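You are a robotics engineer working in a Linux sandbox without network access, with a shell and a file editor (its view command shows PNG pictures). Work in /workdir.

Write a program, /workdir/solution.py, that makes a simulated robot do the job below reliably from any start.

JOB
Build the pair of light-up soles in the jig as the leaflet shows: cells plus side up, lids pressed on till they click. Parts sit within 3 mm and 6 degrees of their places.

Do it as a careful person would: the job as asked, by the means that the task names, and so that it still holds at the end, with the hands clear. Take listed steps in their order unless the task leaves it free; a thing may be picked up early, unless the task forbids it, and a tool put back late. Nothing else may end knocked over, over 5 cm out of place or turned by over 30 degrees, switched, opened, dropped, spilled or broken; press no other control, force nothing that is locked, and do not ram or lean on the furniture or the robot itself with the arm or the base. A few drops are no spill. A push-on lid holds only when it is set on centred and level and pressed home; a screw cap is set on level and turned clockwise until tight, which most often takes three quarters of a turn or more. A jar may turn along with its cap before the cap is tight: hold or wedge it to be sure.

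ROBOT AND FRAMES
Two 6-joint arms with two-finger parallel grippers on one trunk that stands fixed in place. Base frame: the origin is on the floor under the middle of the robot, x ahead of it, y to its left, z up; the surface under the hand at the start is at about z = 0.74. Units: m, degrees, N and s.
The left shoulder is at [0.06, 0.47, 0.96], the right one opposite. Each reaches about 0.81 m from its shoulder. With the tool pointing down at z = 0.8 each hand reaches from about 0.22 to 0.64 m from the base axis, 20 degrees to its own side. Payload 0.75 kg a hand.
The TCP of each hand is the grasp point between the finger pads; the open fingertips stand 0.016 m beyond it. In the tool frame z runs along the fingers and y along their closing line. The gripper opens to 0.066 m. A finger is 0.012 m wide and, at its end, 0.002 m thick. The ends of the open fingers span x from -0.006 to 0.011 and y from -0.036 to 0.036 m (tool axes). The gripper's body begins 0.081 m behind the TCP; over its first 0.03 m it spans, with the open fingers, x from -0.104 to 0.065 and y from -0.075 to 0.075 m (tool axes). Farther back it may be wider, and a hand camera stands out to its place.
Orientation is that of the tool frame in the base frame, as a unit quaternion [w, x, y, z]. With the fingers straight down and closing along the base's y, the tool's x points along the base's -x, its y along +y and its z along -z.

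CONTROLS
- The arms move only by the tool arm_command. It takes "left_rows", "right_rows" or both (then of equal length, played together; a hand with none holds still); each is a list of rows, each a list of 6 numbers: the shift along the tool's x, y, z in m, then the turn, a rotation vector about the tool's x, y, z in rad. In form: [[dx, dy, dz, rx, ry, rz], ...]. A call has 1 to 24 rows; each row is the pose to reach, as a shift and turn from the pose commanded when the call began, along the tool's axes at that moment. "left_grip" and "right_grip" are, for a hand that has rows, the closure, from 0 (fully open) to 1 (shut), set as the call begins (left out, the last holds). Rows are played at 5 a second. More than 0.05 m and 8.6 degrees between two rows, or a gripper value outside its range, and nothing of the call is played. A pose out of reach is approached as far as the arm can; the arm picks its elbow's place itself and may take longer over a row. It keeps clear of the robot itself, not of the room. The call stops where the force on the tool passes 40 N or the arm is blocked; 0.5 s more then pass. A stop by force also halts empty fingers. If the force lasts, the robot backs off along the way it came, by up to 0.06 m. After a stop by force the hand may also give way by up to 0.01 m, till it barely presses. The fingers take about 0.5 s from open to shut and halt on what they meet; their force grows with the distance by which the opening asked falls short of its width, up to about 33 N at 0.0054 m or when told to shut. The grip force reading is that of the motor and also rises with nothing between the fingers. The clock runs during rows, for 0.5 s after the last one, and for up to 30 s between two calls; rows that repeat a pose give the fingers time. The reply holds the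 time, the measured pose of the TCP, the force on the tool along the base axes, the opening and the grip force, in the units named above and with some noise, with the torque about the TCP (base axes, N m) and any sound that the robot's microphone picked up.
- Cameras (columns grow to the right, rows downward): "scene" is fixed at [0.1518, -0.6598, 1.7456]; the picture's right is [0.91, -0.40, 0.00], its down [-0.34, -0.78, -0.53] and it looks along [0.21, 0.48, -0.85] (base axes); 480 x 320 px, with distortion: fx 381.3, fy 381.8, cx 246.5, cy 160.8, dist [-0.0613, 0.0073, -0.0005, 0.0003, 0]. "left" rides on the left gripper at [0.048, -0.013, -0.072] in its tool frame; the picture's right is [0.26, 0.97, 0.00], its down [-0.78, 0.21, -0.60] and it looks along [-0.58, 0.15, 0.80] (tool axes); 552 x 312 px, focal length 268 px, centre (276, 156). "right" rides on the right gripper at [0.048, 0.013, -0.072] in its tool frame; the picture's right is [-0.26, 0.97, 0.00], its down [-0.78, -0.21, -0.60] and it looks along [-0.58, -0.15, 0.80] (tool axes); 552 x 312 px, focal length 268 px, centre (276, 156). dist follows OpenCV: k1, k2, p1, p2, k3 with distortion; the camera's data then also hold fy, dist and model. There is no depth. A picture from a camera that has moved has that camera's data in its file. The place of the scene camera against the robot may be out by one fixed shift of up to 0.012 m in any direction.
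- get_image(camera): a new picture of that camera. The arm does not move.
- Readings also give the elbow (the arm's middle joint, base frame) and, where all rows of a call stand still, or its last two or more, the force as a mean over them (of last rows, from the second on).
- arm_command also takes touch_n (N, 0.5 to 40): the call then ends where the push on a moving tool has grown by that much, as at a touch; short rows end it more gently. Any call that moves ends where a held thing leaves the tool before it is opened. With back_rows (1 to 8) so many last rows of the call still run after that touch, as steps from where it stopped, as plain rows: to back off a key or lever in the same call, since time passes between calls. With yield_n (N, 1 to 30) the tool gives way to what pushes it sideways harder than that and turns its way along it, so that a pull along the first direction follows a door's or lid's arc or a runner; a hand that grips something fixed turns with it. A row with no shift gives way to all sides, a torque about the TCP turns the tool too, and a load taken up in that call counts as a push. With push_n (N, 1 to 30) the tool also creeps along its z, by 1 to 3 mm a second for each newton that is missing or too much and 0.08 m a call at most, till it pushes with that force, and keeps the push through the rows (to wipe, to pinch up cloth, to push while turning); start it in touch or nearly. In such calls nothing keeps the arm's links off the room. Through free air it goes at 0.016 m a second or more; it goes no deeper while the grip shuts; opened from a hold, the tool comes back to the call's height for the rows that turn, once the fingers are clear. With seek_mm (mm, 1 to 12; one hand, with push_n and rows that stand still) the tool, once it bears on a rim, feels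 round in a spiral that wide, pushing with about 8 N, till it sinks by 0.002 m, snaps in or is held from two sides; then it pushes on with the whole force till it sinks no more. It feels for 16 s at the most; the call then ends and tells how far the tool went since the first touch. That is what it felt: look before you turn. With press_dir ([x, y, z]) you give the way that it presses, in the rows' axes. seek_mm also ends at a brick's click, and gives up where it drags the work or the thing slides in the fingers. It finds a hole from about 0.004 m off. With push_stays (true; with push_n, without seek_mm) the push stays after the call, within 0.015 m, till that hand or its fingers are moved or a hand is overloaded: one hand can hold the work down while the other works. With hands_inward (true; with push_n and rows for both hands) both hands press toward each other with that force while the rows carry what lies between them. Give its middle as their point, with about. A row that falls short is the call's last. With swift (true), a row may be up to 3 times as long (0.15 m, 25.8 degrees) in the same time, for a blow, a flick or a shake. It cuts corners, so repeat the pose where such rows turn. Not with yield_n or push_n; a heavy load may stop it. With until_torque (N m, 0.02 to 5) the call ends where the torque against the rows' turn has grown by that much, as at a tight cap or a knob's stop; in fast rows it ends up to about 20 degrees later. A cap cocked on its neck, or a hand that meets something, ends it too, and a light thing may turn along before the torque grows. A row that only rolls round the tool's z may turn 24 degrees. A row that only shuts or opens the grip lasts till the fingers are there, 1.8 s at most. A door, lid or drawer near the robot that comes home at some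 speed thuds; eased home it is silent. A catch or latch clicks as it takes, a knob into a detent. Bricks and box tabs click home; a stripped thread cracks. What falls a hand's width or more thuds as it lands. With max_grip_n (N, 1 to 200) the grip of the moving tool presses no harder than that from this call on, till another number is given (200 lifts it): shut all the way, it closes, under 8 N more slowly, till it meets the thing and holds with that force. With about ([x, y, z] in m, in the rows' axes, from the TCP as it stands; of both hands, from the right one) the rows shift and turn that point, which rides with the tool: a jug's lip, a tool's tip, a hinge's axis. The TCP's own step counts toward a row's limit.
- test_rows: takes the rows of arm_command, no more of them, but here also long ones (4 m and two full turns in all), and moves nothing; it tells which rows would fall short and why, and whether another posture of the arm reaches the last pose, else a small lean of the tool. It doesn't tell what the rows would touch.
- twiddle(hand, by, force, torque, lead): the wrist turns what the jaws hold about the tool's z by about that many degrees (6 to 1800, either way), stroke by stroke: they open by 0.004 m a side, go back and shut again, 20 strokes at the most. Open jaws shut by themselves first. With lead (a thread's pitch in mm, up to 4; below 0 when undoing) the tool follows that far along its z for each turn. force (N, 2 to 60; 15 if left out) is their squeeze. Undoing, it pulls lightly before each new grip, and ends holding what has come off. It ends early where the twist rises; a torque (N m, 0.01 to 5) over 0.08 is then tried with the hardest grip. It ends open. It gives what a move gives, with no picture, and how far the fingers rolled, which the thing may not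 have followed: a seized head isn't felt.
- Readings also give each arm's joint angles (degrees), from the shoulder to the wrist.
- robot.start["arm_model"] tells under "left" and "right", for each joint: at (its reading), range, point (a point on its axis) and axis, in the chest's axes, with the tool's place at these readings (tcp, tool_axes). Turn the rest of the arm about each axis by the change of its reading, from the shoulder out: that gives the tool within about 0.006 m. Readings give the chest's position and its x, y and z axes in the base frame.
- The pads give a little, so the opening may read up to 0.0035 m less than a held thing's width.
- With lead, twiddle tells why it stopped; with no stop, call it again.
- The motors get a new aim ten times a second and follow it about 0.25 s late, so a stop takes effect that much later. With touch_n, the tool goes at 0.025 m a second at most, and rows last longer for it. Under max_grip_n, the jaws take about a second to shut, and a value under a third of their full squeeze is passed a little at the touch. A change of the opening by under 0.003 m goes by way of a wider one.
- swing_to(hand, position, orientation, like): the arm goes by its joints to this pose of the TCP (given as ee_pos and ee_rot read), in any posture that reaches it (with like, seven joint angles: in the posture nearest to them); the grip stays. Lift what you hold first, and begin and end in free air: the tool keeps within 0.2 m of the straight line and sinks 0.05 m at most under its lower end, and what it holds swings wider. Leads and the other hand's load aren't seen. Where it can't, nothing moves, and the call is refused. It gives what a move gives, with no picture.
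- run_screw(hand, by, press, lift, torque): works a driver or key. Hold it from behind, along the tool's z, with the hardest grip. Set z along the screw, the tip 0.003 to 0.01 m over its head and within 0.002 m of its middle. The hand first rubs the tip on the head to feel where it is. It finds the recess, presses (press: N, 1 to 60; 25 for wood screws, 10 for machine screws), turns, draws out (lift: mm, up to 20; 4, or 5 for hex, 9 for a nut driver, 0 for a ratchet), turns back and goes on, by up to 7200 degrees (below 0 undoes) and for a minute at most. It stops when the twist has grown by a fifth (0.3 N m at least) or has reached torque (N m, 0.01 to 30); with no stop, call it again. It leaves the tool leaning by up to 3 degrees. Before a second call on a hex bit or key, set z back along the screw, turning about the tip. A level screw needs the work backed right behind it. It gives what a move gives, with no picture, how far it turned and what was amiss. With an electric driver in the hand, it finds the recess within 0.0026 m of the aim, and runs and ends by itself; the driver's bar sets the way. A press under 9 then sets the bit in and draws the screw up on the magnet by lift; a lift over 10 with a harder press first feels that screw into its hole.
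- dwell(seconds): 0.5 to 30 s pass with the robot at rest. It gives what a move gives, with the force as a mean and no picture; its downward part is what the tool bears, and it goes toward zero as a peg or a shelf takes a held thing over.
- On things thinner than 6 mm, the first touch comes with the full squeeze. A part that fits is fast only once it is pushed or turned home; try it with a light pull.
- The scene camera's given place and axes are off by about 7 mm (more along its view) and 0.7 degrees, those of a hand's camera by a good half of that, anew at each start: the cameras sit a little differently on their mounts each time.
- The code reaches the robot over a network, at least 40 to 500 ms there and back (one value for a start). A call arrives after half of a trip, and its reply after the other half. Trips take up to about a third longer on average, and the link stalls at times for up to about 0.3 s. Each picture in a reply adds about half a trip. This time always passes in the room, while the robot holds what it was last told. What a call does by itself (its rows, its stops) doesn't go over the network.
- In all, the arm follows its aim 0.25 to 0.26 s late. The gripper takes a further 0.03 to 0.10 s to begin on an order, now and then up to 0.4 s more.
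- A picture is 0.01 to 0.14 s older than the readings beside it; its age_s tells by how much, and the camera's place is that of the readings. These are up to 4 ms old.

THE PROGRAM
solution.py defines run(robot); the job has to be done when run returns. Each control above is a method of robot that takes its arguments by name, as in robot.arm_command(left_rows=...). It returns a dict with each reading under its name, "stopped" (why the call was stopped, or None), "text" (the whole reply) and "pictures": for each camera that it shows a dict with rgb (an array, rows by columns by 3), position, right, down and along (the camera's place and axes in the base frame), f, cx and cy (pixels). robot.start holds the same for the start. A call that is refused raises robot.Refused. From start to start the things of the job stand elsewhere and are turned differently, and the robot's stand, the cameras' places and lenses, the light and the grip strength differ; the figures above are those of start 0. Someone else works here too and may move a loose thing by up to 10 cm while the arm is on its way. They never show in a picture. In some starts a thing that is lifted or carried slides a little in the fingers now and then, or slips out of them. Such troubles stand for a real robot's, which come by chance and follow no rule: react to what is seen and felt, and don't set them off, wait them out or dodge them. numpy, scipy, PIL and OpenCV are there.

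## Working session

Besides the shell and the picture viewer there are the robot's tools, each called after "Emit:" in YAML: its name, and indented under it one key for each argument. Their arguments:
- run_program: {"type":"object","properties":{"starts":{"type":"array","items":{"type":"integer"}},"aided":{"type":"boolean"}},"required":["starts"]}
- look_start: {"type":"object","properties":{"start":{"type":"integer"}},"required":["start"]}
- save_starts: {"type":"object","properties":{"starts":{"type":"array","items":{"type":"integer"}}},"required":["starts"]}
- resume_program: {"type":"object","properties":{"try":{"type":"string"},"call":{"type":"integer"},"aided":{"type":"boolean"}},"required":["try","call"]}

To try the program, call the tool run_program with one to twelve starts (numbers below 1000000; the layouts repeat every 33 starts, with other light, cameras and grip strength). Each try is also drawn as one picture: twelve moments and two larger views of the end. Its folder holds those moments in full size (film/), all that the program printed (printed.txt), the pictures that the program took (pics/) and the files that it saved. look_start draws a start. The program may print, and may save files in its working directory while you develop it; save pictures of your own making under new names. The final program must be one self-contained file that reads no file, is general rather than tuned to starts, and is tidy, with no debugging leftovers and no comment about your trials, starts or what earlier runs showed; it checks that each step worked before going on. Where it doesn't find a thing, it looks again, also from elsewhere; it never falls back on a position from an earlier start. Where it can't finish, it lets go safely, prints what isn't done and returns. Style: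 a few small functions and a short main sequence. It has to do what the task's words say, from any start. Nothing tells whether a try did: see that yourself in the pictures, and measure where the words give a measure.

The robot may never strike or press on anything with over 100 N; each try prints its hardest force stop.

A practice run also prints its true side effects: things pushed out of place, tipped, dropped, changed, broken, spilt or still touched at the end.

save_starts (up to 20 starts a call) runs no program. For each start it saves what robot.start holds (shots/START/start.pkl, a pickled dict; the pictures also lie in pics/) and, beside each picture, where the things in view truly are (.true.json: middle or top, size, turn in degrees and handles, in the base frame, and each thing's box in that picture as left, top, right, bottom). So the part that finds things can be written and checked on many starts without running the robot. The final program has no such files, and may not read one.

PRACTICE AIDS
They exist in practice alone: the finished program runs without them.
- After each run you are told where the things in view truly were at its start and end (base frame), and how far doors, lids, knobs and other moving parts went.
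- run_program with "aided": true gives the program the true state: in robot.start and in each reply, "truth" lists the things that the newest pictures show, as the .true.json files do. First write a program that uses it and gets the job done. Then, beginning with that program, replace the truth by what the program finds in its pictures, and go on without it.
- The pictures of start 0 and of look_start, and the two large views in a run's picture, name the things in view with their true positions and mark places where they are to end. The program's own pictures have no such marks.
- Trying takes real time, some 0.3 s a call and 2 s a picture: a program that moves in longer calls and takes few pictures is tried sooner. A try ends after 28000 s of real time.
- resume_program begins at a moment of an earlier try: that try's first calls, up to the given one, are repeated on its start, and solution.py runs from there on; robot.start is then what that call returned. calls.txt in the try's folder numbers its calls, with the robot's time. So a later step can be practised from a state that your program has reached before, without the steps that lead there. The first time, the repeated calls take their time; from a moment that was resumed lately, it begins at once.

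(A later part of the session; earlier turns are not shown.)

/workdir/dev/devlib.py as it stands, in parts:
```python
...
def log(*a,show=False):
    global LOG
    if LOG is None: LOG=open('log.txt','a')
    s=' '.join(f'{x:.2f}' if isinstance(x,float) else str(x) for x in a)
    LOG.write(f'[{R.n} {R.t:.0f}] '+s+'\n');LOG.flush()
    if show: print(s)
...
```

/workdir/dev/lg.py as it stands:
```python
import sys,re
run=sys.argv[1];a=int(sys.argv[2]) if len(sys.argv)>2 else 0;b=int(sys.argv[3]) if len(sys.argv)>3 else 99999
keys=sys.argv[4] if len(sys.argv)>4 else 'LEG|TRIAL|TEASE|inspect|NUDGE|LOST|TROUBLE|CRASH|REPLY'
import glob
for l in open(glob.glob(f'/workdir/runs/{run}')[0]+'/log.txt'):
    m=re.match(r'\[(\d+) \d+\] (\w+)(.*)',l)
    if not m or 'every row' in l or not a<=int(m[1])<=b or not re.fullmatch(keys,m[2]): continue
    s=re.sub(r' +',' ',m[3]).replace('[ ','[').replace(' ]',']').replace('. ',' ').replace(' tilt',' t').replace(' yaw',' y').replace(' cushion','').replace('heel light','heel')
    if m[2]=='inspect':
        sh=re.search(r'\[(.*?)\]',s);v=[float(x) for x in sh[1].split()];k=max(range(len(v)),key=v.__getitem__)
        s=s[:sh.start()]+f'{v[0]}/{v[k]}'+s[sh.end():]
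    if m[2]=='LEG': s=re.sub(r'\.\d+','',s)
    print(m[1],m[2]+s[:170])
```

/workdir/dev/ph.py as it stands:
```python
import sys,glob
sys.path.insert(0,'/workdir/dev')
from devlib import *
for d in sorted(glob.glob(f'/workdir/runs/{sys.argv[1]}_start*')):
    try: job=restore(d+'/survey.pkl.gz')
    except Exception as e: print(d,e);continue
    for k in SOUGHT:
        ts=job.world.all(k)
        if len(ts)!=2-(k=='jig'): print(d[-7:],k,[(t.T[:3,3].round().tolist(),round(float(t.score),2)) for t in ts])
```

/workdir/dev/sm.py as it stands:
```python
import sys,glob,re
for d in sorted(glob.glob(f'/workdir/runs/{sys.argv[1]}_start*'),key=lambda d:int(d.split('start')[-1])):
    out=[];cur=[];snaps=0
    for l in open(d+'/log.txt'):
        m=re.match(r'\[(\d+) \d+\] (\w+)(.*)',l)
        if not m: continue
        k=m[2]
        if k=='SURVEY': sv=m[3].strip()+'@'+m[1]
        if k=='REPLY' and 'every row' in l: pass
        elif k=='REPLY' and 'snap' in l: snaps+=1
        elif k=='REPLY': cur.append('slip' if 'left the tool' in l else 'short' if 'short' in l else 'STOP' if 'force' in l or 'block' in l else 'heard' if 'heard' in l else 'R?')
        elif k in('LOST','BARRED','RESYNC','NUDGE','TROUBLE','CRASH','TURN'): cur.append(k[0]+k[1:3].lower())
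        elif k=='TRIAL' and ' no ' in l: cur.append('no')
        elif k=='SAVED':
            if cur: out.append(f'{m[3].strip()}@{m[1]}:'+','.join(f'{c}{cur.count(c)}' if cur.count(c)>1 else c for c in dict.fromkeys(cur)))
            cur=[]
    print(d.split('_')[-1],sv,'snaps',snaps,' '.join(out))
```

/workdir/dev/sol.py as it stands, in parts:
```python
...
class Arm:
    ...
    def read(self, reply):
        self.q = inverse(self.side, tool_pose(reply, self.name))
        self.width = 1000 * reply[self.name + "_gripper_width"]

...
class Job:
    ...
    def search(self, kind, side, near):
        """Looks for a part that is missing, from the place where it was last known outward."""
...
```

```bash
cd /tmp/fk; grep -n "LEG shank\|inspect shank\|colour shank\|LOST\|TROUBLE\|TRIAL shank\|SAVED\|SURVEY" log.txt | cut -c1-190 | sed -n 1,50p
```

```text
41:[42 55] SURVEY 122222212
118:[140 228] SURVEY 122222212
119:[140 228] SAVED survey
150:[167 264] SAVED outsole1
199:[222 344] SAVED outsole-1
248:[275 418] SAVED midsole1
278:[304 457] SAVED midsole-1
308:[331 492] SAVED ballcushion1
339:[359 531] SAVED ballcushion-1
361:[380 560] SAVED toecushion1
391:[408 598] SAVED toecushion-1
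392:[408 598] LEG shank 1 1 True 39.80 -0.00 [420.5 126.5 764.2] cost 0.53
410:[427 621] TRIAL shank OK proud 1.4 depth 5.9 lift 2.5 [-0.1  0.2  1.4  0.   0.   0.1] <422 127 z25-31 yaw-90 tilt0> unlevelled
417:[436 634] colour shank 1.00
418:[436 634] inspect shank [9.7 9.2 9.3 1.5 1.1 8.9 9.2 9.3 9.1 8.1 9.1 9.3 9.2] [-0.  -0.1 -0.   0.  -0.6 -0. ] proud 0.04 <422 127 z24-30 yaw-89 tilt0>
420:[436 634] SAVED shank1
488:[519 760] TROUBLE shank -1 no shank is to be found
492:[522 767] SAVED shank-1
522:[551 805] SAVED heellight1
556:[582 850] SAVED heellight-1
592:[621 907] SAVED cell1
628:[657 953] SAVED cell-1
666:[695 1011] SAVED lid1
704:[735 1071] SAVED lid-1
747:[777 1135] colour shank 1.00
748:[777 1135] inspect shank [ 9.8  9.2  9.4 -0.4  1.   9.4  9.4  9.3  9.3  8.2  9.3  9.3  9.2] [-0.1  0.   0.1  0.2 -0.6 -0.1] proud 0.27 <422 127 z24-30 yaw-89 tilt0>
807:[844 1233] colour shank 0.45
808:[844 1233] inspect shank [ 0.  -0.4 -0.4 -0.4 -0.4  2.8 -0.4 -0.4 -0.4 -0.4 -0.4] [ 3.9 -0.7  7.4 -1.6 23.   1.3] proud None <422 127 z24-30 yaw-89 tilt0>
815:[853 1245] colour shank 0.38
816:[853 1245] inspect shank [ 0.  -0.4 -0.4 -0.4 -0.4 -0.4 -0.4 -0.4 -0.4 -0.4 -0.4] [ 2.3  0.   3.6 -1.2 -0.1  0.6] proud None <422 127 z24-30 yaw-89 tilt0>
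829:[867 1266] colour shank 0.30
830:[867 1266] inspect shank [ 0.  -0.4 -0.4 -0.4 -0.4 -0.4 -0.4 -0.4 -0.4 -0.4 -0.4] [-3.5  1.   0.4  1.  -0.8  1.1] proud None <422 127 z24-30 yaw-89 tilt0>
837:[876 1277] colour shank 0.00
838:[876 1277] inspect shank [ 0.  -0.4 -0.4 -0.4 -0.4 -0.4 -0.4 -0.4 -0.4 -0.4 -0.4] [-2.6  1.   2.1  0.1 -0.2  0.7] proud None <422 127 z24-30 yaw-89 tilt0>
854:[896 1311] TROUBLE shank -1 no shank is to be found
857:[898 1313] SAVED recheck
```

Emit:
run_program:
  starts: [68,72,73,76,79,87,90,91,93,94,96,97]
  aided: true

```text
start 68: the program ran to its end; ended at 1567 s after 877 calls; force stops 0; side effects: none; picture: runs/029_start68/film.png
truly, at the start (base frame, m): left outsole middle [0.442, 0.12, 0.747], turned -91.0 degrees; left midsole middle [0.398, -0.587, 0.749], turned -82.0 degrees; left ball cushion middle [0.249, -0.003, 0.744], turned 1.0 degrees; left toe cushion middle [0.598, -0.256, 0.744], turned 119.0 degrees; shank middle [0.376, 0.393, 0.744], turned 90.0 degrees; heel light middle [0.458, 0.416, 0.748], turned 57.0 degrees; coin cell middle [0.556, 0.334, 0.758], turned -103.0 degrees; right outsole middle [0.362, -0.355, 0.747], turned 178.0 degrees; right midsole middle [0.471, 0.222, 0.749], turned -88.0 degrees; right ball cushion middle [0.264, -0.169, 0.744], turned 67.0 degrees; right toe cushion middle [0.384, 0.317, 0.744], turned -176.0 degrees; shank middle [0.256, -0.293, 0.744], turned 0.0 degrees; heel light middle [0.703, -0.34, 0.748], turned -37.0 degrees; cell lid middle [0.49, -0.339, 0.745], turned 171.0 degrees; cell rest middle [0.526, -0.428, 0.748], turned -93.0 degrees; sole leaflet middle [0.713, 0.039, 0.873], turned -99.0 degrees
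truly, at the end (base frame, m): left outsole middle [0.434, -0.023, 0.755], turned -90.0 degrees; left midsole middle [0.435, -0.022, 0.761], turned -91.0 degrees; left ball cushion middle [0.465, -0.023, 0.768], turned -90.0 degrees; left toe cushion middle [0.502, -0.023, 0.768], turned -91.0 degrees; shank middle [0.421, -0.023, 0.769], turned -90.0 degrees; heel light middle [0.376, -0.022, 0.76], turned 89.0 degrees; coin cell middle [0.376, -0.022, 0.763], turned 153.0 degrees; right outsole middle [0.435, -0.127, 0.755], turned -90.0 degrees; right midsole middle [0.436, -0.126, 0.761], turned -90.0 degrees; right ball cushion middle [0.466, -0.127, 0.768], turned -91.0 degrees; right toe cushion middle [0.503, -0.127, 0.768], turned -91.0 degrees; shank middle [0.423, -0.126, 0.769], turned 90.0 degrees; heel light middle [0.377, -0.125, 0.76], turned 89.0 degrees; cell lid middle [0.376, -0.022, 0.77], turned -72.0 degrees; cell lid middle [0.377, -0.125, 0.77], turned 32.0 degrees; cell rest middle [0.526, -0.428, 0.748], turned -93.0 degrees

start 72: the program ran to its end; ended at 1329 s after 782 calls; force stops 0; side effects: none; picture: runs/029_start72/film.png
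truly, at the start (base frame, m): left outsole middle [0.448, 0.257, 0.747], turned -79.0 degrees; left midsole middle [0.438, -0.225, 0.749], turned -91.0 degrees; left ball cushion middle [0.339, 0.488, 0.744], turned 175.0 degrees; left toe cushion middle [0.304, -0.112, 0.744], turned 110.0 degrees; heel light middle [0.435, 0.524, 0.748], turned 74.0 degrees; coin cell middle [0.714, 0.349, 0.758], turned -95.0 degrees; right outsole middle [0.559, -0.102, 0.747], turned 96.0 degrees; right midsole middle [0.502, 0.408, 0.749], turned -119.0 degrees; right ball cushion middle [0.318, 0.094, 0.744], turned -49.0 degrees; right toe cushion middle [0.35, 0.357, 0.744], turned -170.0 degrees; shank middle [0.426, -0.334, 0.744], turned 1.0 degrees; heel light middle [0.425, -0.102, 0.748], turned -177.0 degrees; coin cell middle [0.527, -0.326, 0.758], turned -52.0 degrees; cell lid middle [0.28, 0.292, 0.745], turned 85.0 degrees; cell lid middle [0.297, -0.304, 0.745], turned 75.0 degrees; cell rest middle [0.527, -0.326, 0.748], turned -52.0 degrees
truly, at the end (base frame, m): left outsole middle [0.486, 0.128, 0.755], turned -90.0 degrees; left midsole middle [0.486, 0.128, 0.761], turned -90.0 degrees; left ball cushion middle [0.516, 0.128, 0.768], turned -91.0 degrees; left toe cushion middle [0.554, 0.128, 0.768], turned -90.0 degrees; shank middle [0.474, 0.128, 0.769], turned 90.0 degrees; heel light middle [0.428, 0.128, 0.76], turned -90.0 degrees; coin cell middle [0.428, 0.128, 0.763], turned 157.0 degrees; right outsole middle [0.485, 0.022, 0.755], turned -90.0 degrees; right midsole middle [0.484, 0.022, 0.761], turned -90.0 degrees; right ball cushion middle [0.515, 0.021, 0.768], turned -90.0 degrees; right toe cushion middle [0.553, 0.022,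 0.768], turned -89.0 degrees; shank middle [0.471, 0.023, 0.769], turned -91.0 degrees; heel light middle [0.425, 0.023, 0.76], turned -91.0 degrees; cell lid middle [0.428, 0.128, 0.77], turned -133.0 degrees; cell lid middle [0.425, 0.023, 0.77], turned -137.0 degrees; cell rest middle [0.527, -0.326, 0.748], turned -52.0 degrees

start 73: the program ran to its end; ended at 1804 s after 1200 calls; force stops 0; side effects: none; picture: runs/029_start73/film.png
truly, at the start (base frame, m): left outsole middle [0.657, 0.213, 0.747], turned 39.0 degrees; left midsole middle [0.513, -0.221, 0.749], turned -99.0 degrees; left ball cushion middle [0.502, 0.452, 0.744], turned -173.0 degrees; left toe cushion middle [0.321, 0.202, 0.744], turned -83.0 degrees; shank middle [0.444, 0.232, 0.744], turned -144.0 degrees; heel light middle [0.392, 0.506, 0.748], turned 59.0 degrees; coin cell middle [0.595, 0.465, 0.758], turned -95.0 degrees; right outsole middle [0.599, -0.115, 0.747], turned -91.0 degrees; right midsole middle [0.447, 0.341, 0.749], turned -74.0 degrees; right ball cushion middle [0.329, -0.16, 0.744], turned -170.0 degrees; right toe cushion middle [0.694, 0.409, 0.744], turned 136.0 degrees; shank middle [0.335, -0.234, 0.744], turned 47.0 degrees; heel light middle [0.555, -0.39, 0.748], turned -165.0 degrees; coin cell middle [0.554, -0.313, 0.758], turned -95.0 degrees; cell lid middle [0.615, 0.55, 0.745], turned 127.0 degrees; cell lid middle [0.694, -0.291, 0.745], turned 123.0 degrees
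truly, at the end (base frame, m): left outsole middle [0.484, 0.128, 0.755], turned -90.0 degrees; left midsole middle [0.485, 0.127, 0.761], turned -89.0 degrees; left ball cushion middle [0.515, 0.128, 0.768], turned -89.0 degrees; left toe cushion middle [0.553, 0.128, 0.768], turned -89.0 degrees; shank middle [0.471, 0.127, 0.769], turned 91.0 degrees; heel light middle [0.426, 0.126, 0.76], turned -89.0 degrees; right outsole middle [0.486, 0.022, 0.755], turned -90.0 degrees; right midsole middle [0.486, 0.023, 0.761], turned -91.0 degrees; right ball cushion middle [0.517, 0.022, 0.768], turned -92.0 degrees; right toe cushion middle [0.555, 0.022, 0.768], turned -91.0 degrees; shank middle [0.474, 0.023, 0.769], turned -90.0 degrees; heel light middle [0.428, 0.024, 0.76], turned 89.0 degrees; cell lid middle [0.426, 0.126, 0.77], turned 6.0 degrees; cell lid middle [0.428, 0.024, 0.77], turned 153.0 degrees

start 76: the program ran to its end; ended at 1262 s after 751 calls; force stops 0; side effects: none; picture: runs/029_start76/film.png
truly, at the start (base frame, m): left outsole middle [0.632, 0.2, 0.747], turned -103.0 degrees; left midsole middle [0.6, -0.275, 0.749], turned -88.0 degrees; left ball cushion middle [0.427, 0.209, 0.744], turned 178.0 degrees; left toe cushion middle [0.4, -0.431, 0.744], turned -89.0 degrees; shank middle [0.375, 0.32, 0.744], turned 37.0 degrees; heel light middle [0.524, 0.402, 0.748], turned 155.0 degrees; coin cell middle [0.749, 0.304, 0.758], turned -90.0 degrees; right outsole middle [0.682, -0.107, 0.747], turned -18.0 degrees; right midsole middle [0.574, 0.319, 0.749], turned -85.0 degrees; right ball cushion middle [0.33, -0.39, 0.744], turned 80.0 degrees; right toe cushion middle [0.363, 0.024, 0.744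], turned 86.0 degrees; shank middle [0.422, -0.313, 0.744], turned 89.0 degrees; heel light middle [0.385, -0.265, 0.748], turned 175.0 degrees; coin cell middle [0.58, -0.36, 0.758], turned -106.0 degrees; cell lid middle [0.617, 0.447, 0.745], turned 166.0 degrees; cell lid middle [0.357, -0.152, 0.745], turned 113.0 degrees
truly, at the end (base frame, m): left outsole middle [0.535, 0.078, 0.755], turned -90.0 degrees; left midsole middle [0.535, 0.078, 0.761], turned -90.0 degrees; left ball cushion middle [0.566, 0.078, 0.768], turned -90.0 degrees; left toe cushion middle [0.603, 0.078, 0.768], turned -90.0 degrees; shank middle [0.522, 0.078, 0.769], turned 90.0 degrees; heel light middle [0.477, 0.077, 0.76], turned 91.0 degrees; right outsole middle [0.535, -0.028, 0.755], turned -90.0 degrees; right midsole middle [0.535, -0.028, 0.761], turned -90.0 degrees; right ball cushion middle [0.565, -0.029, 0.768], turned -90.0 degrees; right toe cushion middle [0.603, -0.028, 0.768], turned -90.0 degrees; shank middle [0.521, -0.028, 0.769], turned -90.0 degrees; heel light middle [0.475, -0.027, 0.76], turned 89.0 degrees; cell lid middle [0.477, 0.077, 0.77], turned 141.0 degrees; cell lid middle [0.475, -0.027, 0.77], turned 22.0 degrees; cell rest middle [0.58, -0.36, 0.748], turned -106.0 degrees

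start 79: the program ran to its end; ended at 1424 s after 759 calls; force stops 0; side effects: none; picture: runs/029_start79/film.png
truly, at the start (base frame, m): left outsole middle [0.565, 0.143, 0.747], turned 107.0 degrees; left midsole middle [0.477, -0.366, 0.749], turned -72.0 degrees; left ball cushion middle [0.397, 0.44, 0.744], turned 81.0 degrees; left toe cushion middle [0.306, -0.461, 0.744], turned 162.0 degrees; shank middle [0.562, 0.401, 0.744], turned -9.0 degrees; heel light middle [0.335, 0.183, 0.748], turned -3.0 degrees; coin cell middle [0.659, 0.343, 0.758], turned -82.0 degrees; right outsole middle [0.491, -0.219, 0.747], turned -94.0 degrees; right midsole middle [0.482, 0.281, 0.749], turned -97.0 degrees; right ball cushion middle [0.297, -0.01, 0.744], turned -40.0 degrees; right toe cushion middle [0.311, 0.327, 0.744], turned 154.0 degrees; shank middle [0.281, -0.21, 0.744], turned 44.0 degrees; heel light middle [0.55, -0.488, 0.748], turned 43.0 degrees; coin cell middle [0.625, -0.449, 0.758], turned -100.0 degrees; cell lid middle [0.683, 0.235, 0.745], turned 169.0 degrees; cell lid middle [0.629, -0.181, 0.745], turned 88.0 degrees
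truly, at the end (base frame, m): left outsole middle [0.485, 0.028, 0.755], turned -90.0 degrees; left midsole middle [0.485, 0.027, 0.761], turned -90.0 degrees; left ball cushion middle [0.516, 0.028, 0.768], turned -89.0 degrees; left toe cushion middle [0.554, 0.028, 0.768], turned -89.0 degrees; shank middle [0.472, 0.027, 0.769], turned -89.0 degrees; heel light middle [0.427, 0.027, 0.76], turned 90.0 degrees; right outsole middle [0.486, -0.077, 0.755], turned -90.0 degrees; right midsole middle [0.486, -0.077, 0.761], turned -91.0 degrees; right ball cushion middle [0.516, -0.077, 0.768], turned -90.0 degrees; right toe cushion middle [0.554, -0.077, 0.768], turned -91.0 degrees; shank middle [0.473, -0.076, 0.769], turned -90.0 degrees; heel light middle [0.427, -0.075, 0.76], turned 88.0 degrees; coin cell middle [0.427, -0.075, 0.763], turned -5.0 degrees; cell lid middle [0.427, 0.027, 0.77], turned 90.0 degrees; cell rest middle [0.625, -0.449, 0.748], turned -100.0 degrees

start 87: the program ran to its end; ended at 1327 s after 734 calls; force stops 0; side effects: none; picture: runs/029_start87/film.png
truly, at the start (base frame, m): left outsole middle [0.526, 0.206, 0.747], turned 47.0 degrees; left midsole middle [0.637, -0.378, 0.749], turned -11.0 degrees; left ball cushion middle [0.25, 0.208, 0.744], turned 179.0 degrees; shank middle [0.261, -0.004, 0.744], turned -154.0 degrees; heel light middle [0.27, 0.454, 0.748], turned -39.0 degrees; right outsole middle [0.458, -0.283, 0.747], turned 54.0 degrees; right midsole middle [0.309, 0.325, 0.749], turned -96.0 degrees; right toe cushion middle [0.369, 0.416, 0.744], turned -48.0 degrees; heel light middle [0.256, -0.379, 0.748], turned 67.0 degrees; coin cell middle [0.532, -0.444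, 0.758], turned -66.0 degrees; cell lid middle [0.322, 0.134, 0.745], turned -83.0 degrees; cell lid middle [0.363, -0.433, 0.745], turned -160.0 degrees; cell rest middle [0.532, -0.444, 0.748], turned -66.0 degrees
truly, at the end (base frame, m): left outsole middle [0.435, 0.028, 0.755], turned -90.0 degrees; left midsole middle [0.435, 0.028, 0.761], turned -90.0 degrees; left ball cushion middle [0.466, 0.028, 0.768], turned -90.0 degrees; left toe cushion middle [0.504, 0.028, 0.768], turned -90.0 degrees; shank middle [0.422, 0.028, 0.769], turned -91.0 degrees; heel light middle [0.376, 0.028, 0.76], turned 90.0 degrees; right outsole middle [0.435, -0.077, 0.755], turned -91.0 degrees; right midsole middle [0.436, -0.077, 0.761], turned -91.0 degrees; right ball cushion middle [0.467, -0.077, 0.768], turned -91.0 degrees; right toe cushion middle [0.504, -0.077, 0.768], turned -91.0 degrees; heel light middle [0.377, -0.075, 0.76], turned -92.0 degrees; coin cell middle [0.378, -0.075, 0.763], turned -37.0 degrees; cell lid middle [0.376, 0.028, 0.77], turned -161.0 degrees; cell lid middle [0.377, -0.075, 0.77], turned 20.0 degrees; cell rest middle [0.532, -0.444, 0.748], turned -66.0 degrees

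start 90: the program ran to its end; ended at 1325 s after 753 calls; force stops 0; side effects: none; picture: runs/029_start90/film.png
truly, at the start (base frame, m): left outsole middle [0.393, 0.257, 0.747], turned -88.0 degrees; left midsole middle [0.356, -0.219, 0.749], turned 88.0 degrees; left ball cushion middle [0.235, 0.021, 0.744], turned -22.0 degrees; left toe cushion middle [0.398, -0.327, 0.744], turned 29.0 degrees; shank middle [0.35, 0.512, 0.744], turned -41.0 degrees; heel light middle [0.569, 0.331, 0.748], turned 94.0 degrees; coin cell middle [0.605, 0.405, 0.758], turned -58.0 degrees; right outsole middle [0.598, -0.093, 0.747], turned -16.0 degrees; right midsole middle [0.431, 0.392, 0.749], turned -78.0 degrees; right ball cushion middle [0.482, -0.106, 0.744], turned 20.0 degrees; right toe cushion middle [0.592, 0.224, 0.744], turned 117.0 degrees; shank middle [0.416, -0.418, 0.744], turned -47.0 degrees; heel light middle [0.524, -0.254, 0.748], turned 102.0 degrees; coin cell middle [0.536, -0.356, 0.758], turned -92.0 degrees; cell lid middle [0.294, 0.396, 0.745], turned 161.0 degrees; cell lid middle [0.578, -0.253, 0.745], turned -76.0 degrees
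truly, at the end (base frame, m): left outsole middle [0.436, 0.128, 0.755], turned -90.0 degrees; left midsole middle [0.437, 0.128, 0.761], turned -90.0 degrees; left ball cushion middle [0.468, 0.127, 0.768], turned -91.0 degrees; left toe cushion middle [0.505, 0.128, 0.768], turned -90.0 degrees; shank middle [0.424, 0.127, 0.769], turned 90.0 degrees; heel light middle [0.378, 0.128, 0.76], turned 90.0 degrees; right outsole middle [0.435, 0.022, 0.755], turned -89.0 degrees; right midsole middle [0.436, 0.022, 0.761], turned -90.0 degrees; right ball cushion middle [0.466, 0.023, 0.768], turned -89.0 degrees; right toe cushion middle [0.504, 0.023, 0.768], turned -90.0 degrees; shank middle [0.423, 0.023, 0.769], turned -90.0 degrees; heel light middle [0.377, 0.022, 0.76], turned 90.0 degrees; cell lid middle [0.378, 0.128, 0.77], turned -89.0 degrees; cell lid middle [0.377, 0.022, 0.77], turned -96.0 degrees; cell rest middle [0.535, -0.355, 0.748], turned -92.0 degrees

start 91: the program ran to its end; ended at 1175 s after 681 calls; force stops 0; side effects: none; picture: runs/029_start91/film.png
truly, at the start (base frame, m): left outsole middle [0.511, 0.259, 0.747], turned -90.0 degrees; left midsole middle [0.494, -0.226, 0.749], turned -93.0 degrees; left ball cushion middle [0.318, 0.145, 0.744], turned 145.0 degrees; left toe cushion middle [0.303, 0.03, 0.744], turned -132.0 degrees; shank middle [0.391, 0.385, 0.744], turned 2.0 degrees; heel light middle [0.363, 0.214, 0.748], turned -163.0 degrees; coin cell middle [0.633, 0.457, 0.758], turned -70.0 degrees; right outsole middle [0.524, -0.111, 0.747], turned -87.0 degrees; right midsole middle [0.533, 0.369, 0.749], turned -82.0 degrees; right ball cushion middle [0.39, -0.319,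 0.744], turned 140.0 degrees; right toe cushion middle [0.32, 0.363, 0.744], turned 170.0 degrees; shank middle [0.325, -0.079, 0.744], turned 114.0 degrees; heel light middle [0.349, -0.235, 0.748], turned -42.0 degrees; cell lid middle [0.639, 0.27, 0.745], turned -178.0 degrees; cell lid middle [0.289, -0.309, 0.745], turned -171.0 degrees; cell rest middle [0.47, -0.364, 0.748], turned -110.0 degrees
truly, at the end (base frame, m): left outsole middle [0.484, 0.128, 0.755], turned -90.0 degrees; left midsole middle [0.484, 0.128, 0.761], turned -90.0 degrees; left ball cushion middle [0.514, 0.127, 0.768], turned -90.0 degrees; left toe cushion middle [0.552, 0.127, 0.768], turned -90.0 degrees; shank middle [0.471, 0.127, 0.769], turned 90.0 degrees; heel light middle [0.425, 0.128, 0.76], turned 90.0 degrees; right outsole middle [0.485, 0.023, 0.755], turned -90.0 degrees; right midsole middle [0.486, 0.023, 0.761], turned -91.0 degrees; right ball cushion middle [0.516, 0.023, 0.768], turned -90.0 degrees; right toe cushion middle [0.554, 0.023, 0.768], turned -89.0 degrees; shank middle [0.472, 0.024, 0.769], turned 89.0 degrees; heel light middle [0.427, 0.024, 0.76], turned 90.0 degrees; cell lid middle [0.425, 0.127, 0.77], turned 143.0 degrees; cell lid middle [0.427, 0.024, 0.77], turned 79.0 degrees; cell rest middle [0.47, -0.364, 0.748], turned -110.0 degrees

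start 93: the program ran to its end; ended at 1116 s after 727 calls; force stops 0; side effects: none; picture: runs/029_start93/film.png
truly, at the start (base frame, m): left outsole middle [0.51, 0.165, 0.747], turned -88.0 degrees; left midsole middle [0.363, -0.485, 0.749], turned 141.0 degrees; left ball cushion middle [0.323, 0.179, 0.744], turned -51.0 degrees; left toe cushion middle [0.325, 0.067, 0.744], turned 39.0 degrees; shank middle [0.333, 0.372, 0.744], turned -117.0 degrees; heel light middle [0.62, 0.422, 0.748], turned 142.0 degrees; coin cell middle [0.551, 0.409, 0.758], turned -66.0 degrees; right outsole middle [0.521, -0.242, 0.747], turned 59.0 degrees; right midsole middle [0.49, 0.28, 0.749], turned -90.0 degrees; right ball cushion middle [0.358, -0.183, 0.744], turned 88.0 degrees; right toe cushion middle [0.332, 0.269, 0.744], turned 180.0 degrees; shank middle [0.673, -0.289, 0.744], turned 1.0 degrees; heel light middle [0.5, -0.408, 0.748], turned 113.0 degrees; coin cell middle [0.572, -0.372, 0.758], turned -55.0 degrees; cell lid middle [0.711, 0.341, 0.745], turned 74.0 degrees; cell rest middle [0.572, -0.372, 0.748], turned -55.0 degrees
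truly, at the end (base frame, m): left outsole middle [0.485, 0.028, 0.755], turned -90.0 degrees; left midsole middle [0.486, 0.028, 0.761], turned -90.0 degrees; left ball cushion middle [0.516, 0.029, 0.768], turned -90.0 degrees; left toe cushion middle [0.554, 0.029, 0.768], turned -90.0 degrees; shank middle [0.472, 0.029, 0.769], turned -90.0 degrees; heel light middle [0.427, 0.029, 0.76], turned 89.0 degrees; right outsole middle [0.485, -0.077, 0.755], turned -90.0 degrees; right midsole middle [0.486, -0.077, 0.761], turned -89.0 degrees; right ball cushion middle [0.517, -0.077, 0.768], turned -90.0 degrees; right toe cushion middle [0.554, -0.076, 0.768], turned -89.0 degrees; shank middle [0.473, -0.078, 0.769], turned 90.0 degrees; heel light middle [0.427, -0.078, 0.76], turned 90.0 degrees; cell lid middle [0.427, 0.029, 0.77], turned 23.0 degrees; cell lid middle [0.427, -0.078, 0.77], turned -177.0 degrees; cell rest middle [0.571, -0.372, 0.748], turned -55.0 degrees

start 94: the program ran to its end; ended at 1239 s after 740 calls; force stops 0; side effects: none; picture: runs/029_start94/film.png
truly, at the start (base frame, m): left outsole middle [0.451, 0.355, 0.747], turned -120.0 degrees; left midsole middle [0.378, -0.195, 0.749], turned -94.0 degrees; left ball cushion middle [0.268, 0.308, 0.744], turned 58.0 degrees; left toe cushion middle [0.235, -0.16, 0.744], turned -124.0 degrees; shank middle [0.591, 0.319, 0.744], turned 151.0 degrees; heel light middle [0.535, 0.611, 0.748], turned -85.0 degrees; coin cell middle [0.607, 0.49, 0.758], turned -97.0 degrees; right outsole middle [0.447, -0.081, 0.747], turned -86.0 degrees; right midsole middle [0.384, 0.57, 0.749], turned -143.0 degrees; right ball cushion middle [0.267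, 0.0, 0.744], turned 72.0 degrees; right toe cushion middle [0.256, 0.508, 0.744], turned -103.0 degrees; shank middle [0.272, -0.084, 0.744], turned -16.0 degrees; heel light middle [0.525, -0.178, 0.748], turned 82.0 degrees; coin cell middle [0.628, -0.253, 0.758], turned -102.0 degrees; cell lid middle [0.247, 0.431, 0.745], turned 176.0 degrees; cell lid middle [0.593, -0.042, 0.745], turned -78.0 degrees
truly, at the end (base frame, m): left outsole middle [0.435, 0.177, 0.755], turned -90.0 degrees; left midsole middle [0.435, 0.176, 0.761], turned -90.0 degrees; left ball cushion middle [0.466, 0.176, 0.768], turned -89.0 degrees; left toe cushion middle [0.504, 0.175, 0.768], turned -89.0 degrees; shank middle [0.422, 0.175, 0.769], turned -91.0 degrees; heel light middle [0.377, 0.175, 0.76], turned 90.0 degrees; right outsole middle [0.435, 0.073, 0.755], turned -89.0 degrees; right midsole middle [0.435, 0.072, 0.761], turned -89.0 degrees; right ball cushion middle [0.465, 0.073, 0.768], turned -90.0 degrees; right toe cushion middle [0.504, 0.074, 0.768], turned -89.0 degrees; shank middle [0.422, 0.073, 0.769], turned -89.0 degrees; heel light middle [0.376, 0.072, 0.76], turned 91.0 degrees; cell lid middle [0.377, 0.175, 0.77], turned 46.0 degrees; cell lid middle [0.376, 0.072, 0.77], turned -25.0 degrees

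start 96: the program ran to its end; ended at 1259 s after 801 calls; force stops 0; side effects: none; picture: runs/029_start96/film.png
truly, at the start (base frame, m): left outsole middle [0.399, 0.263, 0.747], turned -108.0 degrees; left midsole middle [0.478, -0.295, 0.749], turned -95.0 degrees; left ball cushion middle [0.231, 0.363, 0.744], turned -77.0 degrees; left toe cushion middle [0.318, -0.163, 0.744], turned 8.0 degrees; shank middle [0.393, 0.369, 0.744], turned 143.0 degrees; heel light middle [0.612, 0.396, 0.748], turned 11.0 degrees; right outsole middle [0.468, -0.167, 0.747], turned -92.0 degrees; right midsole middle [0.345, 0.481, 0.749], turned 75.0 degrees; right ball cushion middle [0.322, -0.351, 0.744], turned 169.0 degrees; right toe cushion middle [0.237, 0.252, 0.744], turned 99.0 degrees; shank middle [0.283, -0.047, 0.744], turned 171.0 degrees; heel light middle [0.524, -0.45, 0.748], turned 50.0 degrees; coin cell middle [0.618, -0.236, 0.758], turned -119.0 degrees; cell lid middle [0.569, 0.287, 0.745], turned 63.0 degrees; cell lid middle [0.689, -0.311, 0.745], turned 167.0 degrees; cell rest middle [0.618, -0.236, 0.748], turned -119.0 degrees
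truly, at the end (base frame, m): left outsole middle [0.434, 0.078, 0.755], turned -90.0 degrees; left midsole middle [0.434, 0.078, 0.761], turned -89.0 degrees; left ball cushion middle [0.464, 0.078, 0.768], turned -90.0 degrees; left toe cushion middle [0.502, 0.079, 0.768], turned -90.0 degrees; shank middle [0.421, 0.078, 0.769], turned -90.0 degrees; heel light middle [0.375, 0.077, 0.76], turned 89.0 degrees; right outsole middle [0.435, -0.028, 0.755], turned -90.0 degrees; right midsole middle [0.436, -0.028, 0.761], turned -90.0 degrees; right ball cushion middle [0.466, -0.029, 0.768], turned -89.0 degrees; right toe cushion middle [0.504, -0.028, 0.768], turned -91.0 degrees; cell lid middle [0.375, 0.077, 0.77], turned 24.0 degrees; cell rest middle [0.618, -0.236, 0.748], turned -119.0 degrees

start 97: the program ran to its end; ended at 1293 s after 728 calls; force stops 0; side effects: none; picture: runs/029_start97/film.png
truly, at the start (base frame, m): left outsole middle [0.572, 0.253, 0.747], turned -101.0 degrees; left midsole middle [0.433, -0.218, 0.749], turned -88.0 degrees; left ball cushion middle [0.401, -0.084, 0.744], turned 90.0 degrees; left toe cushion middle [0.291, -0.19, 0.744], turned 110.0 degrees; shank middle [0.314, 0.127, 0.744], turned 155.0 degrees; heel light middle [0.543, 0.504, 0.748], turned -29.0 degrees; right outsole middle [0.65, -0.053, 0.747], turned -180.0 degrees; right midsole middle [0.496, 0.37, 0.749], turned -87.0 degrees; right ball cushion middle [0.294, -0.096, 0.744], turned 49.0 degrees; right toe cushion middle [0.284, 0.339, 0.744], turned 95.0 degrees; shank middle [0.32, -0.012, 0.744], turned 167.0 degrees; heel light middle [0.39, -0.44, 0.748], turned -82.0 degrees; coin cell middle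 [0.538, -0.302, 0.758], turned -69.0 degrees; cell lid middle [0.325, 0.429, 0.745], turned 88.0 degrees; cell lid middle [0.685, -0.282, 0.745], turned 157.0 degrees; cell rest middle [0.538, -0.302, 0.748], turned -69.0 degrees
truly, at the end (base frame, m): left outsole middle [0.485, 0.127, 0.755], turned -90.0 degrees; left midsole middle [0.484, 0.127, 0.761], turned -91.0 degrees; shank middle [0.471, 0.127, 0.769], turned 90.0 degrees; heel light middle [0.426, 0.127, 0.76], turned -89.0 degrees; right outsole middle [0.485, 0.022, 0.755], turned -90.0 degrees; right midsole middle [0.486, 0.022, 0.761], turned -90.0 degrees; right ball cushion middle [0.516, 0.021, 0.768], turned -90.0 degrees; right toe cushion middle [0.554, 0.022, 0.768], turned -90.0 degrees; shank middle [0.473, 0.022, 0.769], turned 91.0 degrees; heel light middle [0.427, 0.022, 0.76], turned 91.0 degrees; coin cell middle [0.428, 0.021, 0.763], turned 17.0 degrees; cell lid middle [0.426, 0.127, 0.77], turned -90.0 degrees; cell lid middle [0.427, 0.022, 0.77], turned -132.0 degrees; cell rest middle [0.537, -0.303, 0.748], turned -69.0 degrees
```

```bash
cd /workdir; python3 dev/sm.py 029; cat runs/029_*/printed.txt; python3 dev/ph.py 029; python3 - <<'E'
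import glob,re
for d in sorted(glob.glob('/workdir/runs/029_start*')):
    L=open(d+'/log.txt').read().split('RECHECK',1)[1].split('\n');o=[]
    for l in L:
        if '] inspect' in l:
            m=re.search(r'inspect (\w+)[^\[]*\[([^\]]*)\].*proud (\S+) (.*)',l);o.append('%s %.1f p%s%s'%(m[1][:3],max(map(float,m[2].split())),m[3],'' if 'tilt0' in m[4] or 'None' in m[4] else '!'+m[4].split()[-1]))
        if 'NUDGE' in l or 'LOST' in l: o.append(l.split()[2])
    print(d[-2:],' | '.join(o))
E
```

```text
start68 122222222@63 snaps 2 midsole-1@271:slip,Los shank1@508:no3 shank-1@579:Los3,short2,Bar2 cell-1@743:no recheck@872:Nud
start72 122222222@57 snaps 2 shank1@441:no shank-1@503:no cell-1@676:no2
start73 122222222@65 snaps 2 outsole1@148:Nud2 midsole-1@311:Los shank1@532:no shank-1@645:Nud3 cell1@800:no2 cell-1@981:no4,Res2,slip3,Los3 recheck@1194:Nud3
start76 122222222@54 snaps 2 shank-1@479:no cell1@583:no cell-1@626:no
start79 122222222@56 snaps 2 shank-1@440:no,Res cell1@572:no2 cell-1@633:no
start87 122222222@59 snaps 2 midsole1@203:Los,Nud
start90 122222222@55 snaps 2 shank-1@441:Los cell-1@627:no4,Res,short lid-1@700:Los
start91 122222222@54 snaps 2 midsole-1@228:Los shank-1@444:no,Nud2
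start93 122222222@61 snaps 2 midsole1@172:Los shank-1@470:no2 cell-1@617:no
start94 122222232@61 snaps 2 shank-1@443:no4 cell1@552:no cell-1@611:no2
start96 122222222@55 snaps 2 midsole1@211:Los ballcushion1@326:short3,Bar2,Los2 shank-1@518:no
start97 122222222@57 snaps 2 shank-1@449:no2 cell-1@604:no2
start94 shank [([591.0, 322.0, 740.0], 0.99), ([275.0, -82.0, 740.0], 0.97), ([430.0, -52.0, 740.0], 0.76)]
68 bal 9.2 p-0.19 | bal 9.6 p-0.25 | toe 9.0 p6.17!tilt14> | NUDGE | toe 9.4 p-0.36 | toe 9.2 p-0.31 | sha 9.3 p0.61 | sha 9.2 p0.59
72 bal 9.3 p-0.82 | bal 9.1 p-0.33 | toe 9.5 p-0.65 | toe 9.5 p-0.22 | sha 9.6 p0.27 | sha 9.8 p0.44
73 bal 9.4 p-0.41 | bal 9.1 p-0.13 | toe 9.6 p-0.36 | toe 9.0 p6.47!tilt10> | NUDGE | toe 9.1 p5.90!tilt10> | NUDGE | toe 9.1 p5.02!tilt8> | NUDGE | toe 9.5 p-0.29 | sha 9.4 p0.46 | sha 9.7 p0.28
76 bal 9.1 p-0.13 | bal 9.3 p-0.06 | toe 9.6 p-0.30 | toe 9.3 p-0.22 | sha 9.8 p0.43 | sha 9.6 p0.53
79 bal 9.0 p0.01 | bal 9.6 p-0.21 | toe 9.2 p0.11 | toe 9.6 p-0.25 | sha 9.6 p0.76 | sha 9.0 p0.64
87 bal 9.3 p0.17 | bal 9.6 p-0.23 | toe 9.1 p-0.23 | toe 9.6 p-0.38 | sha 9.5 p-0.04 | sha 9.4 p0.19
90 bal 9.2 p-0.36 | bal 9.2 p-0.72 | toe 9.5 p-0.20 | toe 9.5 p-0.54 | sha 9.6 p0.00 | sha 9.6 p0.52
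91 bal 9.0 p-0.15 | bal 9.3 p-0.28 | toe 9.6 p-0.28 | toe 9.5 p-0.23 | sha 9.6 p0.73 | sha 9.8 p0.62
93 bal 9.4 p-0.13 | bal 9.5 p-0.17 | toe 9.3 p-0.08 | toe 9.3 p-0.26 | sha 9.5 p0.54 | sha 9.6 p0.22
94 bal 9.2 p-0.53 | bal 9.5 p-0.39 | toe 9.7 p-0.21 | toe 9.4 p-0.35 | sha 9.7 p0.40 | sha 9.7 p0.42
96 bal 9.1 p-0.03 | bal 9.5 p-0.01 | toe 9.6 p-0.16 | toe 9.7 p0.26 | sha 9.6 p0.29 | sha 9.6 p0.48
97 bal 9.4 p-0.28 | bal 9.5 p-0.13 | toe 9.6 p-0.45 | toe 9.2 p0.29 | sha 9.9 p-0.01 | sha 9.7 p0.63
```

```bash
cd /workdir; python3 dev/lg.py 029_start73 800 981 'LEG|LOST|TRIAL|width|miss|inspect|follow|PLUS|TURN|NUDGE|REPLY|TROUBLE|SAVED|RESYNC' | cut -c1-175
```

```text
800 PLUS 0.58348846 <425 127 z21-24 y-144 t0>
800 SAVED cell1
804 PLUS 1.9072928 <554 -313 z16-19 y-95 t0>
804 LEG cell -1 -1 True 19 12 [427 24 761.] cost 1
811 miss [-1 -1.7 3.7] -3.80
814 miss [0.5 -3.1 1.] -0.84
816 width 18.90 19.78 <551 -311 z16-20 y-95 t1>
818 follow 1 [83.1 77.9 67.1] [0.1 -0 0.1 -0 -0.1 -0.]
820 follow 5 [77.4 83.6 78.7] [-0.5 -0.4 0.7 -1 5.5 -0.2]
822 follow 1 [96.3 84 75.4] [-0.1 -0 -0 0 0.2 -0.]
824 follow 1 [99.1 87.2 81.3] [-0 0 -0 -0 0 -0.]
824 TRIAL cell no proud 9.6 depth 7.5 lift 9.4 [1.5 -1.1 9.5 -0.5 0.2 -0.1] <429 23 z31-37 y-80 t7> unlevelled
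827 follow 1 [90.7 78.7 71.5] [-0.1 -0 -0 0.1 0.2 -0.]
829 follow 1 [90.8 79.9 72.8] [-0 -0 -0 0.1 0.3 -0.]
831 follow 1 [99 87 81.1] [-0 0 -0 0 -0 0.]
831 TRIAL cell no proud 10.2 depth 7.5 lift 9.4 [2.2 0.9 10.2 -0.3 -0.2 0.] <429 25 z32-38 y-80 t6> unlevelled
834 follow 1 [90.5 78.9 71.] [-0 -0 0 0.1 0.3 -0.]
835 RESYNC [4.2 3.9 17.3]
836 follow 1 [91.4 81.5 71.9] [-0 -0.1 -0 0.1 0.2 -0.]
838 follow 1 [98.8 86.9 81.] [-0 0 -0 -0 -0 0.]
838 TRIAL cell no proud 8.3 depth 7.5 lift 9.4 [-1.1 2.1 8.1 0.7 -1.2 0.1] <426 26 z31-36 y-80 t5> unlevelled
841 follow 1 [90.5 79.9 73.1] [-0.1 -0 -0 0.1 0.2 -0.]
842 RESYNC [-2.1 -0.8 -15.2]
843 follow 1 [97.5 85.7 78.9] [-0 -0 -0 0 0 -0.]
845 follow 1 [98.7 86.8 80.9] [-0 0 -0 0 -0 0.]
845 TRIAL cell no proud 7.7 depth 7.5 lift 9.4 [-3 1.3 7.7 0 -0.3 0.6] <425 25 z31-37 y-79 t6> unlevelled
848 follow 1 [94 81.4 76.8] [-0 -0 0 0 0.3 -0.]
850 follow 1 [95.3 81.7 76.9] [-0 -0 -0 0 0.3 -0.]
855 PLUS 0.7799835 <499 -167 z0-3 y-103 t0>
855 LEG cell -1 -1 True 19 12 [427 24 761] cost 1
864 miss [-1.4 0.6 -2.4] 2.09
866 width 18.20 19.78 <500 -166 z0-3 y-101 t0>
867 REPLY stopped in row 6 (right hand): the held thing left the tool; the commanded pose is now the measured one []
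867 LOST cell <493 -169 z0-3 y67 t0>
882 inspect cell 7.5/7.5 [-0.8 0.2 0.3 0.1 -0.7 -0.] proud None <493 -169 z0-3 y67 t0>
885 PLUS 0.81727314 <493 -169 z0-3 y67 t0>
885 LEG cell -1 -1 True 19 12 [427 24 761] cost 1
892 miss [1.7 -0.7 -2.1] 2.48
894 width 18.80 19.78 <492 -169 z0-3 y65 t0>
895 REPLY stopped in row 4 (right hand): the held thing left the tool; the commanded pose is now the measured one []
895 LOST cell <491 -169 z0-3 y63 t0>
909 inspect cell 9.7/9.7 [-0.5 0.5 0.4 0.1 0.4 0.] proud None <491 -169 z0-3 y63 t0>
917 inspect cell 4.4/4.4 [-2.4 -0.8 -4.4 6.3 -3.2 -0.] proud None <425 127 z21-24 y-144 t0>
919 PLUS 1.8503942 <491 -169 z0-3 y63 t0>
919 LEG cell -1 -1 True 19 12 [427 24 761] cost 1
927 miss [-0.6 0.3 -2.2] 1.99
929 width 18.70 19.78 <492 -170 z0-3 y61 t0>
930 REPLY stopped in row 4 (right hand): the held thing left the tool; the commanded pose is now the measured one []
930 LOST cell <491 -170 z0-3 y60 t0>
945 inspect cell 9.2/9.2 [-0.1 0.4 0.1 0.2 0.3 0.] proud None <491 -170 z0-3 y60 t0>
948 PLUS 0.95742655 <491 -170 z0-3 y60 t0>
948 LEG cell -1 -1 True 19 12 [427 28 761] cost 2
955 miss [-0.8 -1.9 -2.3] 2.03
957 width 18.70 19.78 <491 -169 z0-4 y59 t3>
959 follow 1 [75.9 75.6 70.7] [-0.3 -0.1 -0.1 0.1 -0.1 -0.]
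964 follow 5 [51.6 75.5 70.8] [-0.9 -0.5 1 1 0.2 -0.1]
966 follow 1 [93 84.9 79.7] [0 0 0.1 -0.1 0.4 0.]
968 follow 1 [97.4 86.9 81.3] [-0 0.1 0.1 -0.1 0.2 0.]
968 TRIAL cell OK proud 6.4 depth 7.5 lift 5.6 [0.5 -0.4 6.4 0.1 -0 0.] <428 25 z29-35 y138 t6> unlevelled
979 inspect cell 9.6/9.6 [0.3 -0.5 -0.2 -1.5 0.5 0.] proud 0.00 <428 24 z21-24 y137 t0>
981 PLUS 1.2230625 <428 24 z21-24 y137 t0>
981 SAVED cell-1
981 LEG lid 1 1 True 25 6 [425 129 765] cost 0
```

```bash
cd /workdir; python3 - <<'E'
import glob,re,collections
n=0;C=collections.Counter()
for r in ('021','022','023','024','026','029'):
  for d in sorted(glob.glob(f'/workdir/runs/{r}_start*')):
    try: L=open(d+'/log.txt').read().split('\n')
    except: continue
    n+=1;last=None;since=0;prev=''
    for i,l in enumerate(L):
        w=l.split()
        if len(w)<3: continue
        if w[2]=='LEG': last=l;since=int(w[0][1:]);stage='approach'
        if w[2]=='width': stage='lift';wn=int(w[0][1:])
        if w[2]=='follow': stage='carry'
        if w[2] in('TRIAL','hook'): stage='insert'
        if w[2]=='inspect' and 'proud None' not in l: stage='inspect'
        if w[2]=='LOST':
            slip=any('left the tool' in x for x in L[max(0,i-6):i])
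            kind=w[3];C[kind,stage,slip]+=1
            if stage in('carry','insert') or slip and kind!='cell': print(d[14:],kind,stage,slip,w[0],' '.join(w[-5:]))
print(n)
for k in sorted(C): print(k,C[k])
E
```

```text
022_start1 cell carry False [647 <588 -272 z-1-10 yaw-165 tilt164>
022_start1 cell carry False [688 <588 -272 z-1-10 yaw-165 tilt164>
022_start11 cell carry False [515 <266 144 z0-3 yaw-35 tilt180>
022_start11 cell carry False [532 <506 -331 z16-19 yaw-63 tilt0>
022_start11 cell carry False [681 <238 96 z0-3 yaw-36 tilt180>
022_start11 cell carry True [892 <506 -331 z16-19 yaw-63 tilt0>
022_start11 cell carry False [1134 <287 -427 z0-3 yaw-140 tilt0>
023_start26 lid carry True [645 <375 28 z25-35 yaw25 tilt0>
024_start34 outsole lift True [62 <401 321 z0-14 yaw-91 tilt0>
024_start40 midsole carry True [172 <331 40 z-2-29 yaw-2 tilt8>
024_start41 midsole lift True [187 <479 427 z0-18 yaw-174 tilt0>
024_start46 midsole carry True [150 <440 -376 z0-18 yaw-73 tilt0>
024_start46 ball carry True [326 <437 -36 z4-68 yaw-118 tilt102>
024_start46 cell carry True [771 <425 29 z21-24 yaw-70 tilt0>
024_start46 cell carry False [858 <328 -419 z0-3 yaw-45 tilt180>
024_start46 cell carry False [970 <292 -269 z0-3 yaw73 tilt180>
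024_start46 cell carry False [1027 <332 -417 z0-3 yaw125 tilt0>
024_start55 midsole lift True [216 <382 327 z0-18 yaw86 tilt0>
026_start67 cell carry False [510 <431 369 z0-3 yaw-42 tilt180>
026_start67 cell carry False [583 <427 372 z0-3 yaw53 tilt0>
026_start67 cell carry False [660 <330 -196 z0-3 yaw-176 tilt180>
026_start67 cell carry True [721 <574 -266 z0-3 yaw-94 tilt0>
026_start70 cell carry False [569 <299 143 z0-3 yaw-42 tilt180>
026_start70 cell carry False [650 <278 167 z0-3 yaw83 tilt0>
026_start70 cell carry False [751 <427 -251 z0-3 yaw113 tilt180>
026_start70 cell carry False [820 <429 -249 z0-3 yaw15 tilt0>
026_start78 outsole lift True [79 <537 259 z0-14 yaw93 tilt0>
029_start68 midsole carry True [209 <345 46 z-3-43 yaw-65 tilt12>
029_start93 midsole carry False [131 <369 -471 z0-18 yaw141 tilt0>
61
('ball', 'approach', False) 11
('ball', 'carry', True) 1
('ball', 'lift', False) 3
('cell', 'carry', False) 16
('cell', 'carry', True) 3
('cell', 'inspect', False) 1
('cell', 'lift', False) 12
('cell', 'lift', True) 9
('heel', 'approach', False) 2
('lid', 'approach', False) 4
('lid', 'carry', True) 1
('midsole', 'approach', False) 10
('midsole', 'carry', False) 1
('midsole', 'carry', True) 3
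('midsole', 'lift', False) 1
('midsole', 'lift', True) 2
('outsole', 'approach', False) 5
('outsole', 'lift', True) 2
('shank', 'approach', False) 12
('shank', 'lift', False) 4
('toe', 'approach', False) 6
('toe', 'lift', False) 1
```

```bash
cd /workdir; python3 - <<'E'
import glob,re,collections,numpy as np
for kind in ('cell','shank'):
  R=[]
  for d in sorted(glob.glob('/workdir/runs/02[2-9]_start*')):
    try: L=open(d+'/log.txt').read().split('\n')
    except: continue
    for i,l in enumerate(L):
        if f'TRIAL {kind} OK' in l or f'TEASE {kind}' in l:
            v=np.array(re.search(r'\] .*?\[([^\]]*)\]',l)[1].split(),float)
            nx=next((x for x in L[i:] if f'inspect {kind}' in x),'')
            m=re.search(r'proud (-?[\d.]+)',nx)
            if m: R.append((np.hypot(*v[:2]),float(m[1])))
  R=np.array(R)
  for a,b in((0,.7),(.7,1),(1,1.3),(1.3,1.7),(1.7,2.1),(2.1,2.6),(2.6,9)):
    k=(R[:,0]>=a)&(R[:,0]<b);print(kind,a,b,k.sum(),'not home',(R[k,1]>2.9).sum())
E
```

```text
cell 0 0.7 20 not home 0
cell 0.7 1 25 not home 0
cell 1 1.3 39 not home 0
cell 1.3 1.7 22 not home 1
cell 1.7 2.1 11 not home 1
cell 2.1 2.6 1 not home 0
cell 2.6 9 0 not home 0
shank 0 0.7 34 not home 0
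shank 0.7 1 28 not home 2
shank 1 1.3 35 not home 0
shank 1.3 1.7 15 not home 1
shank 1.7 2.1 7 not home 2
shank 2.1 2.6 0 not home 0
shank 2.6 9 0 not home 0
```

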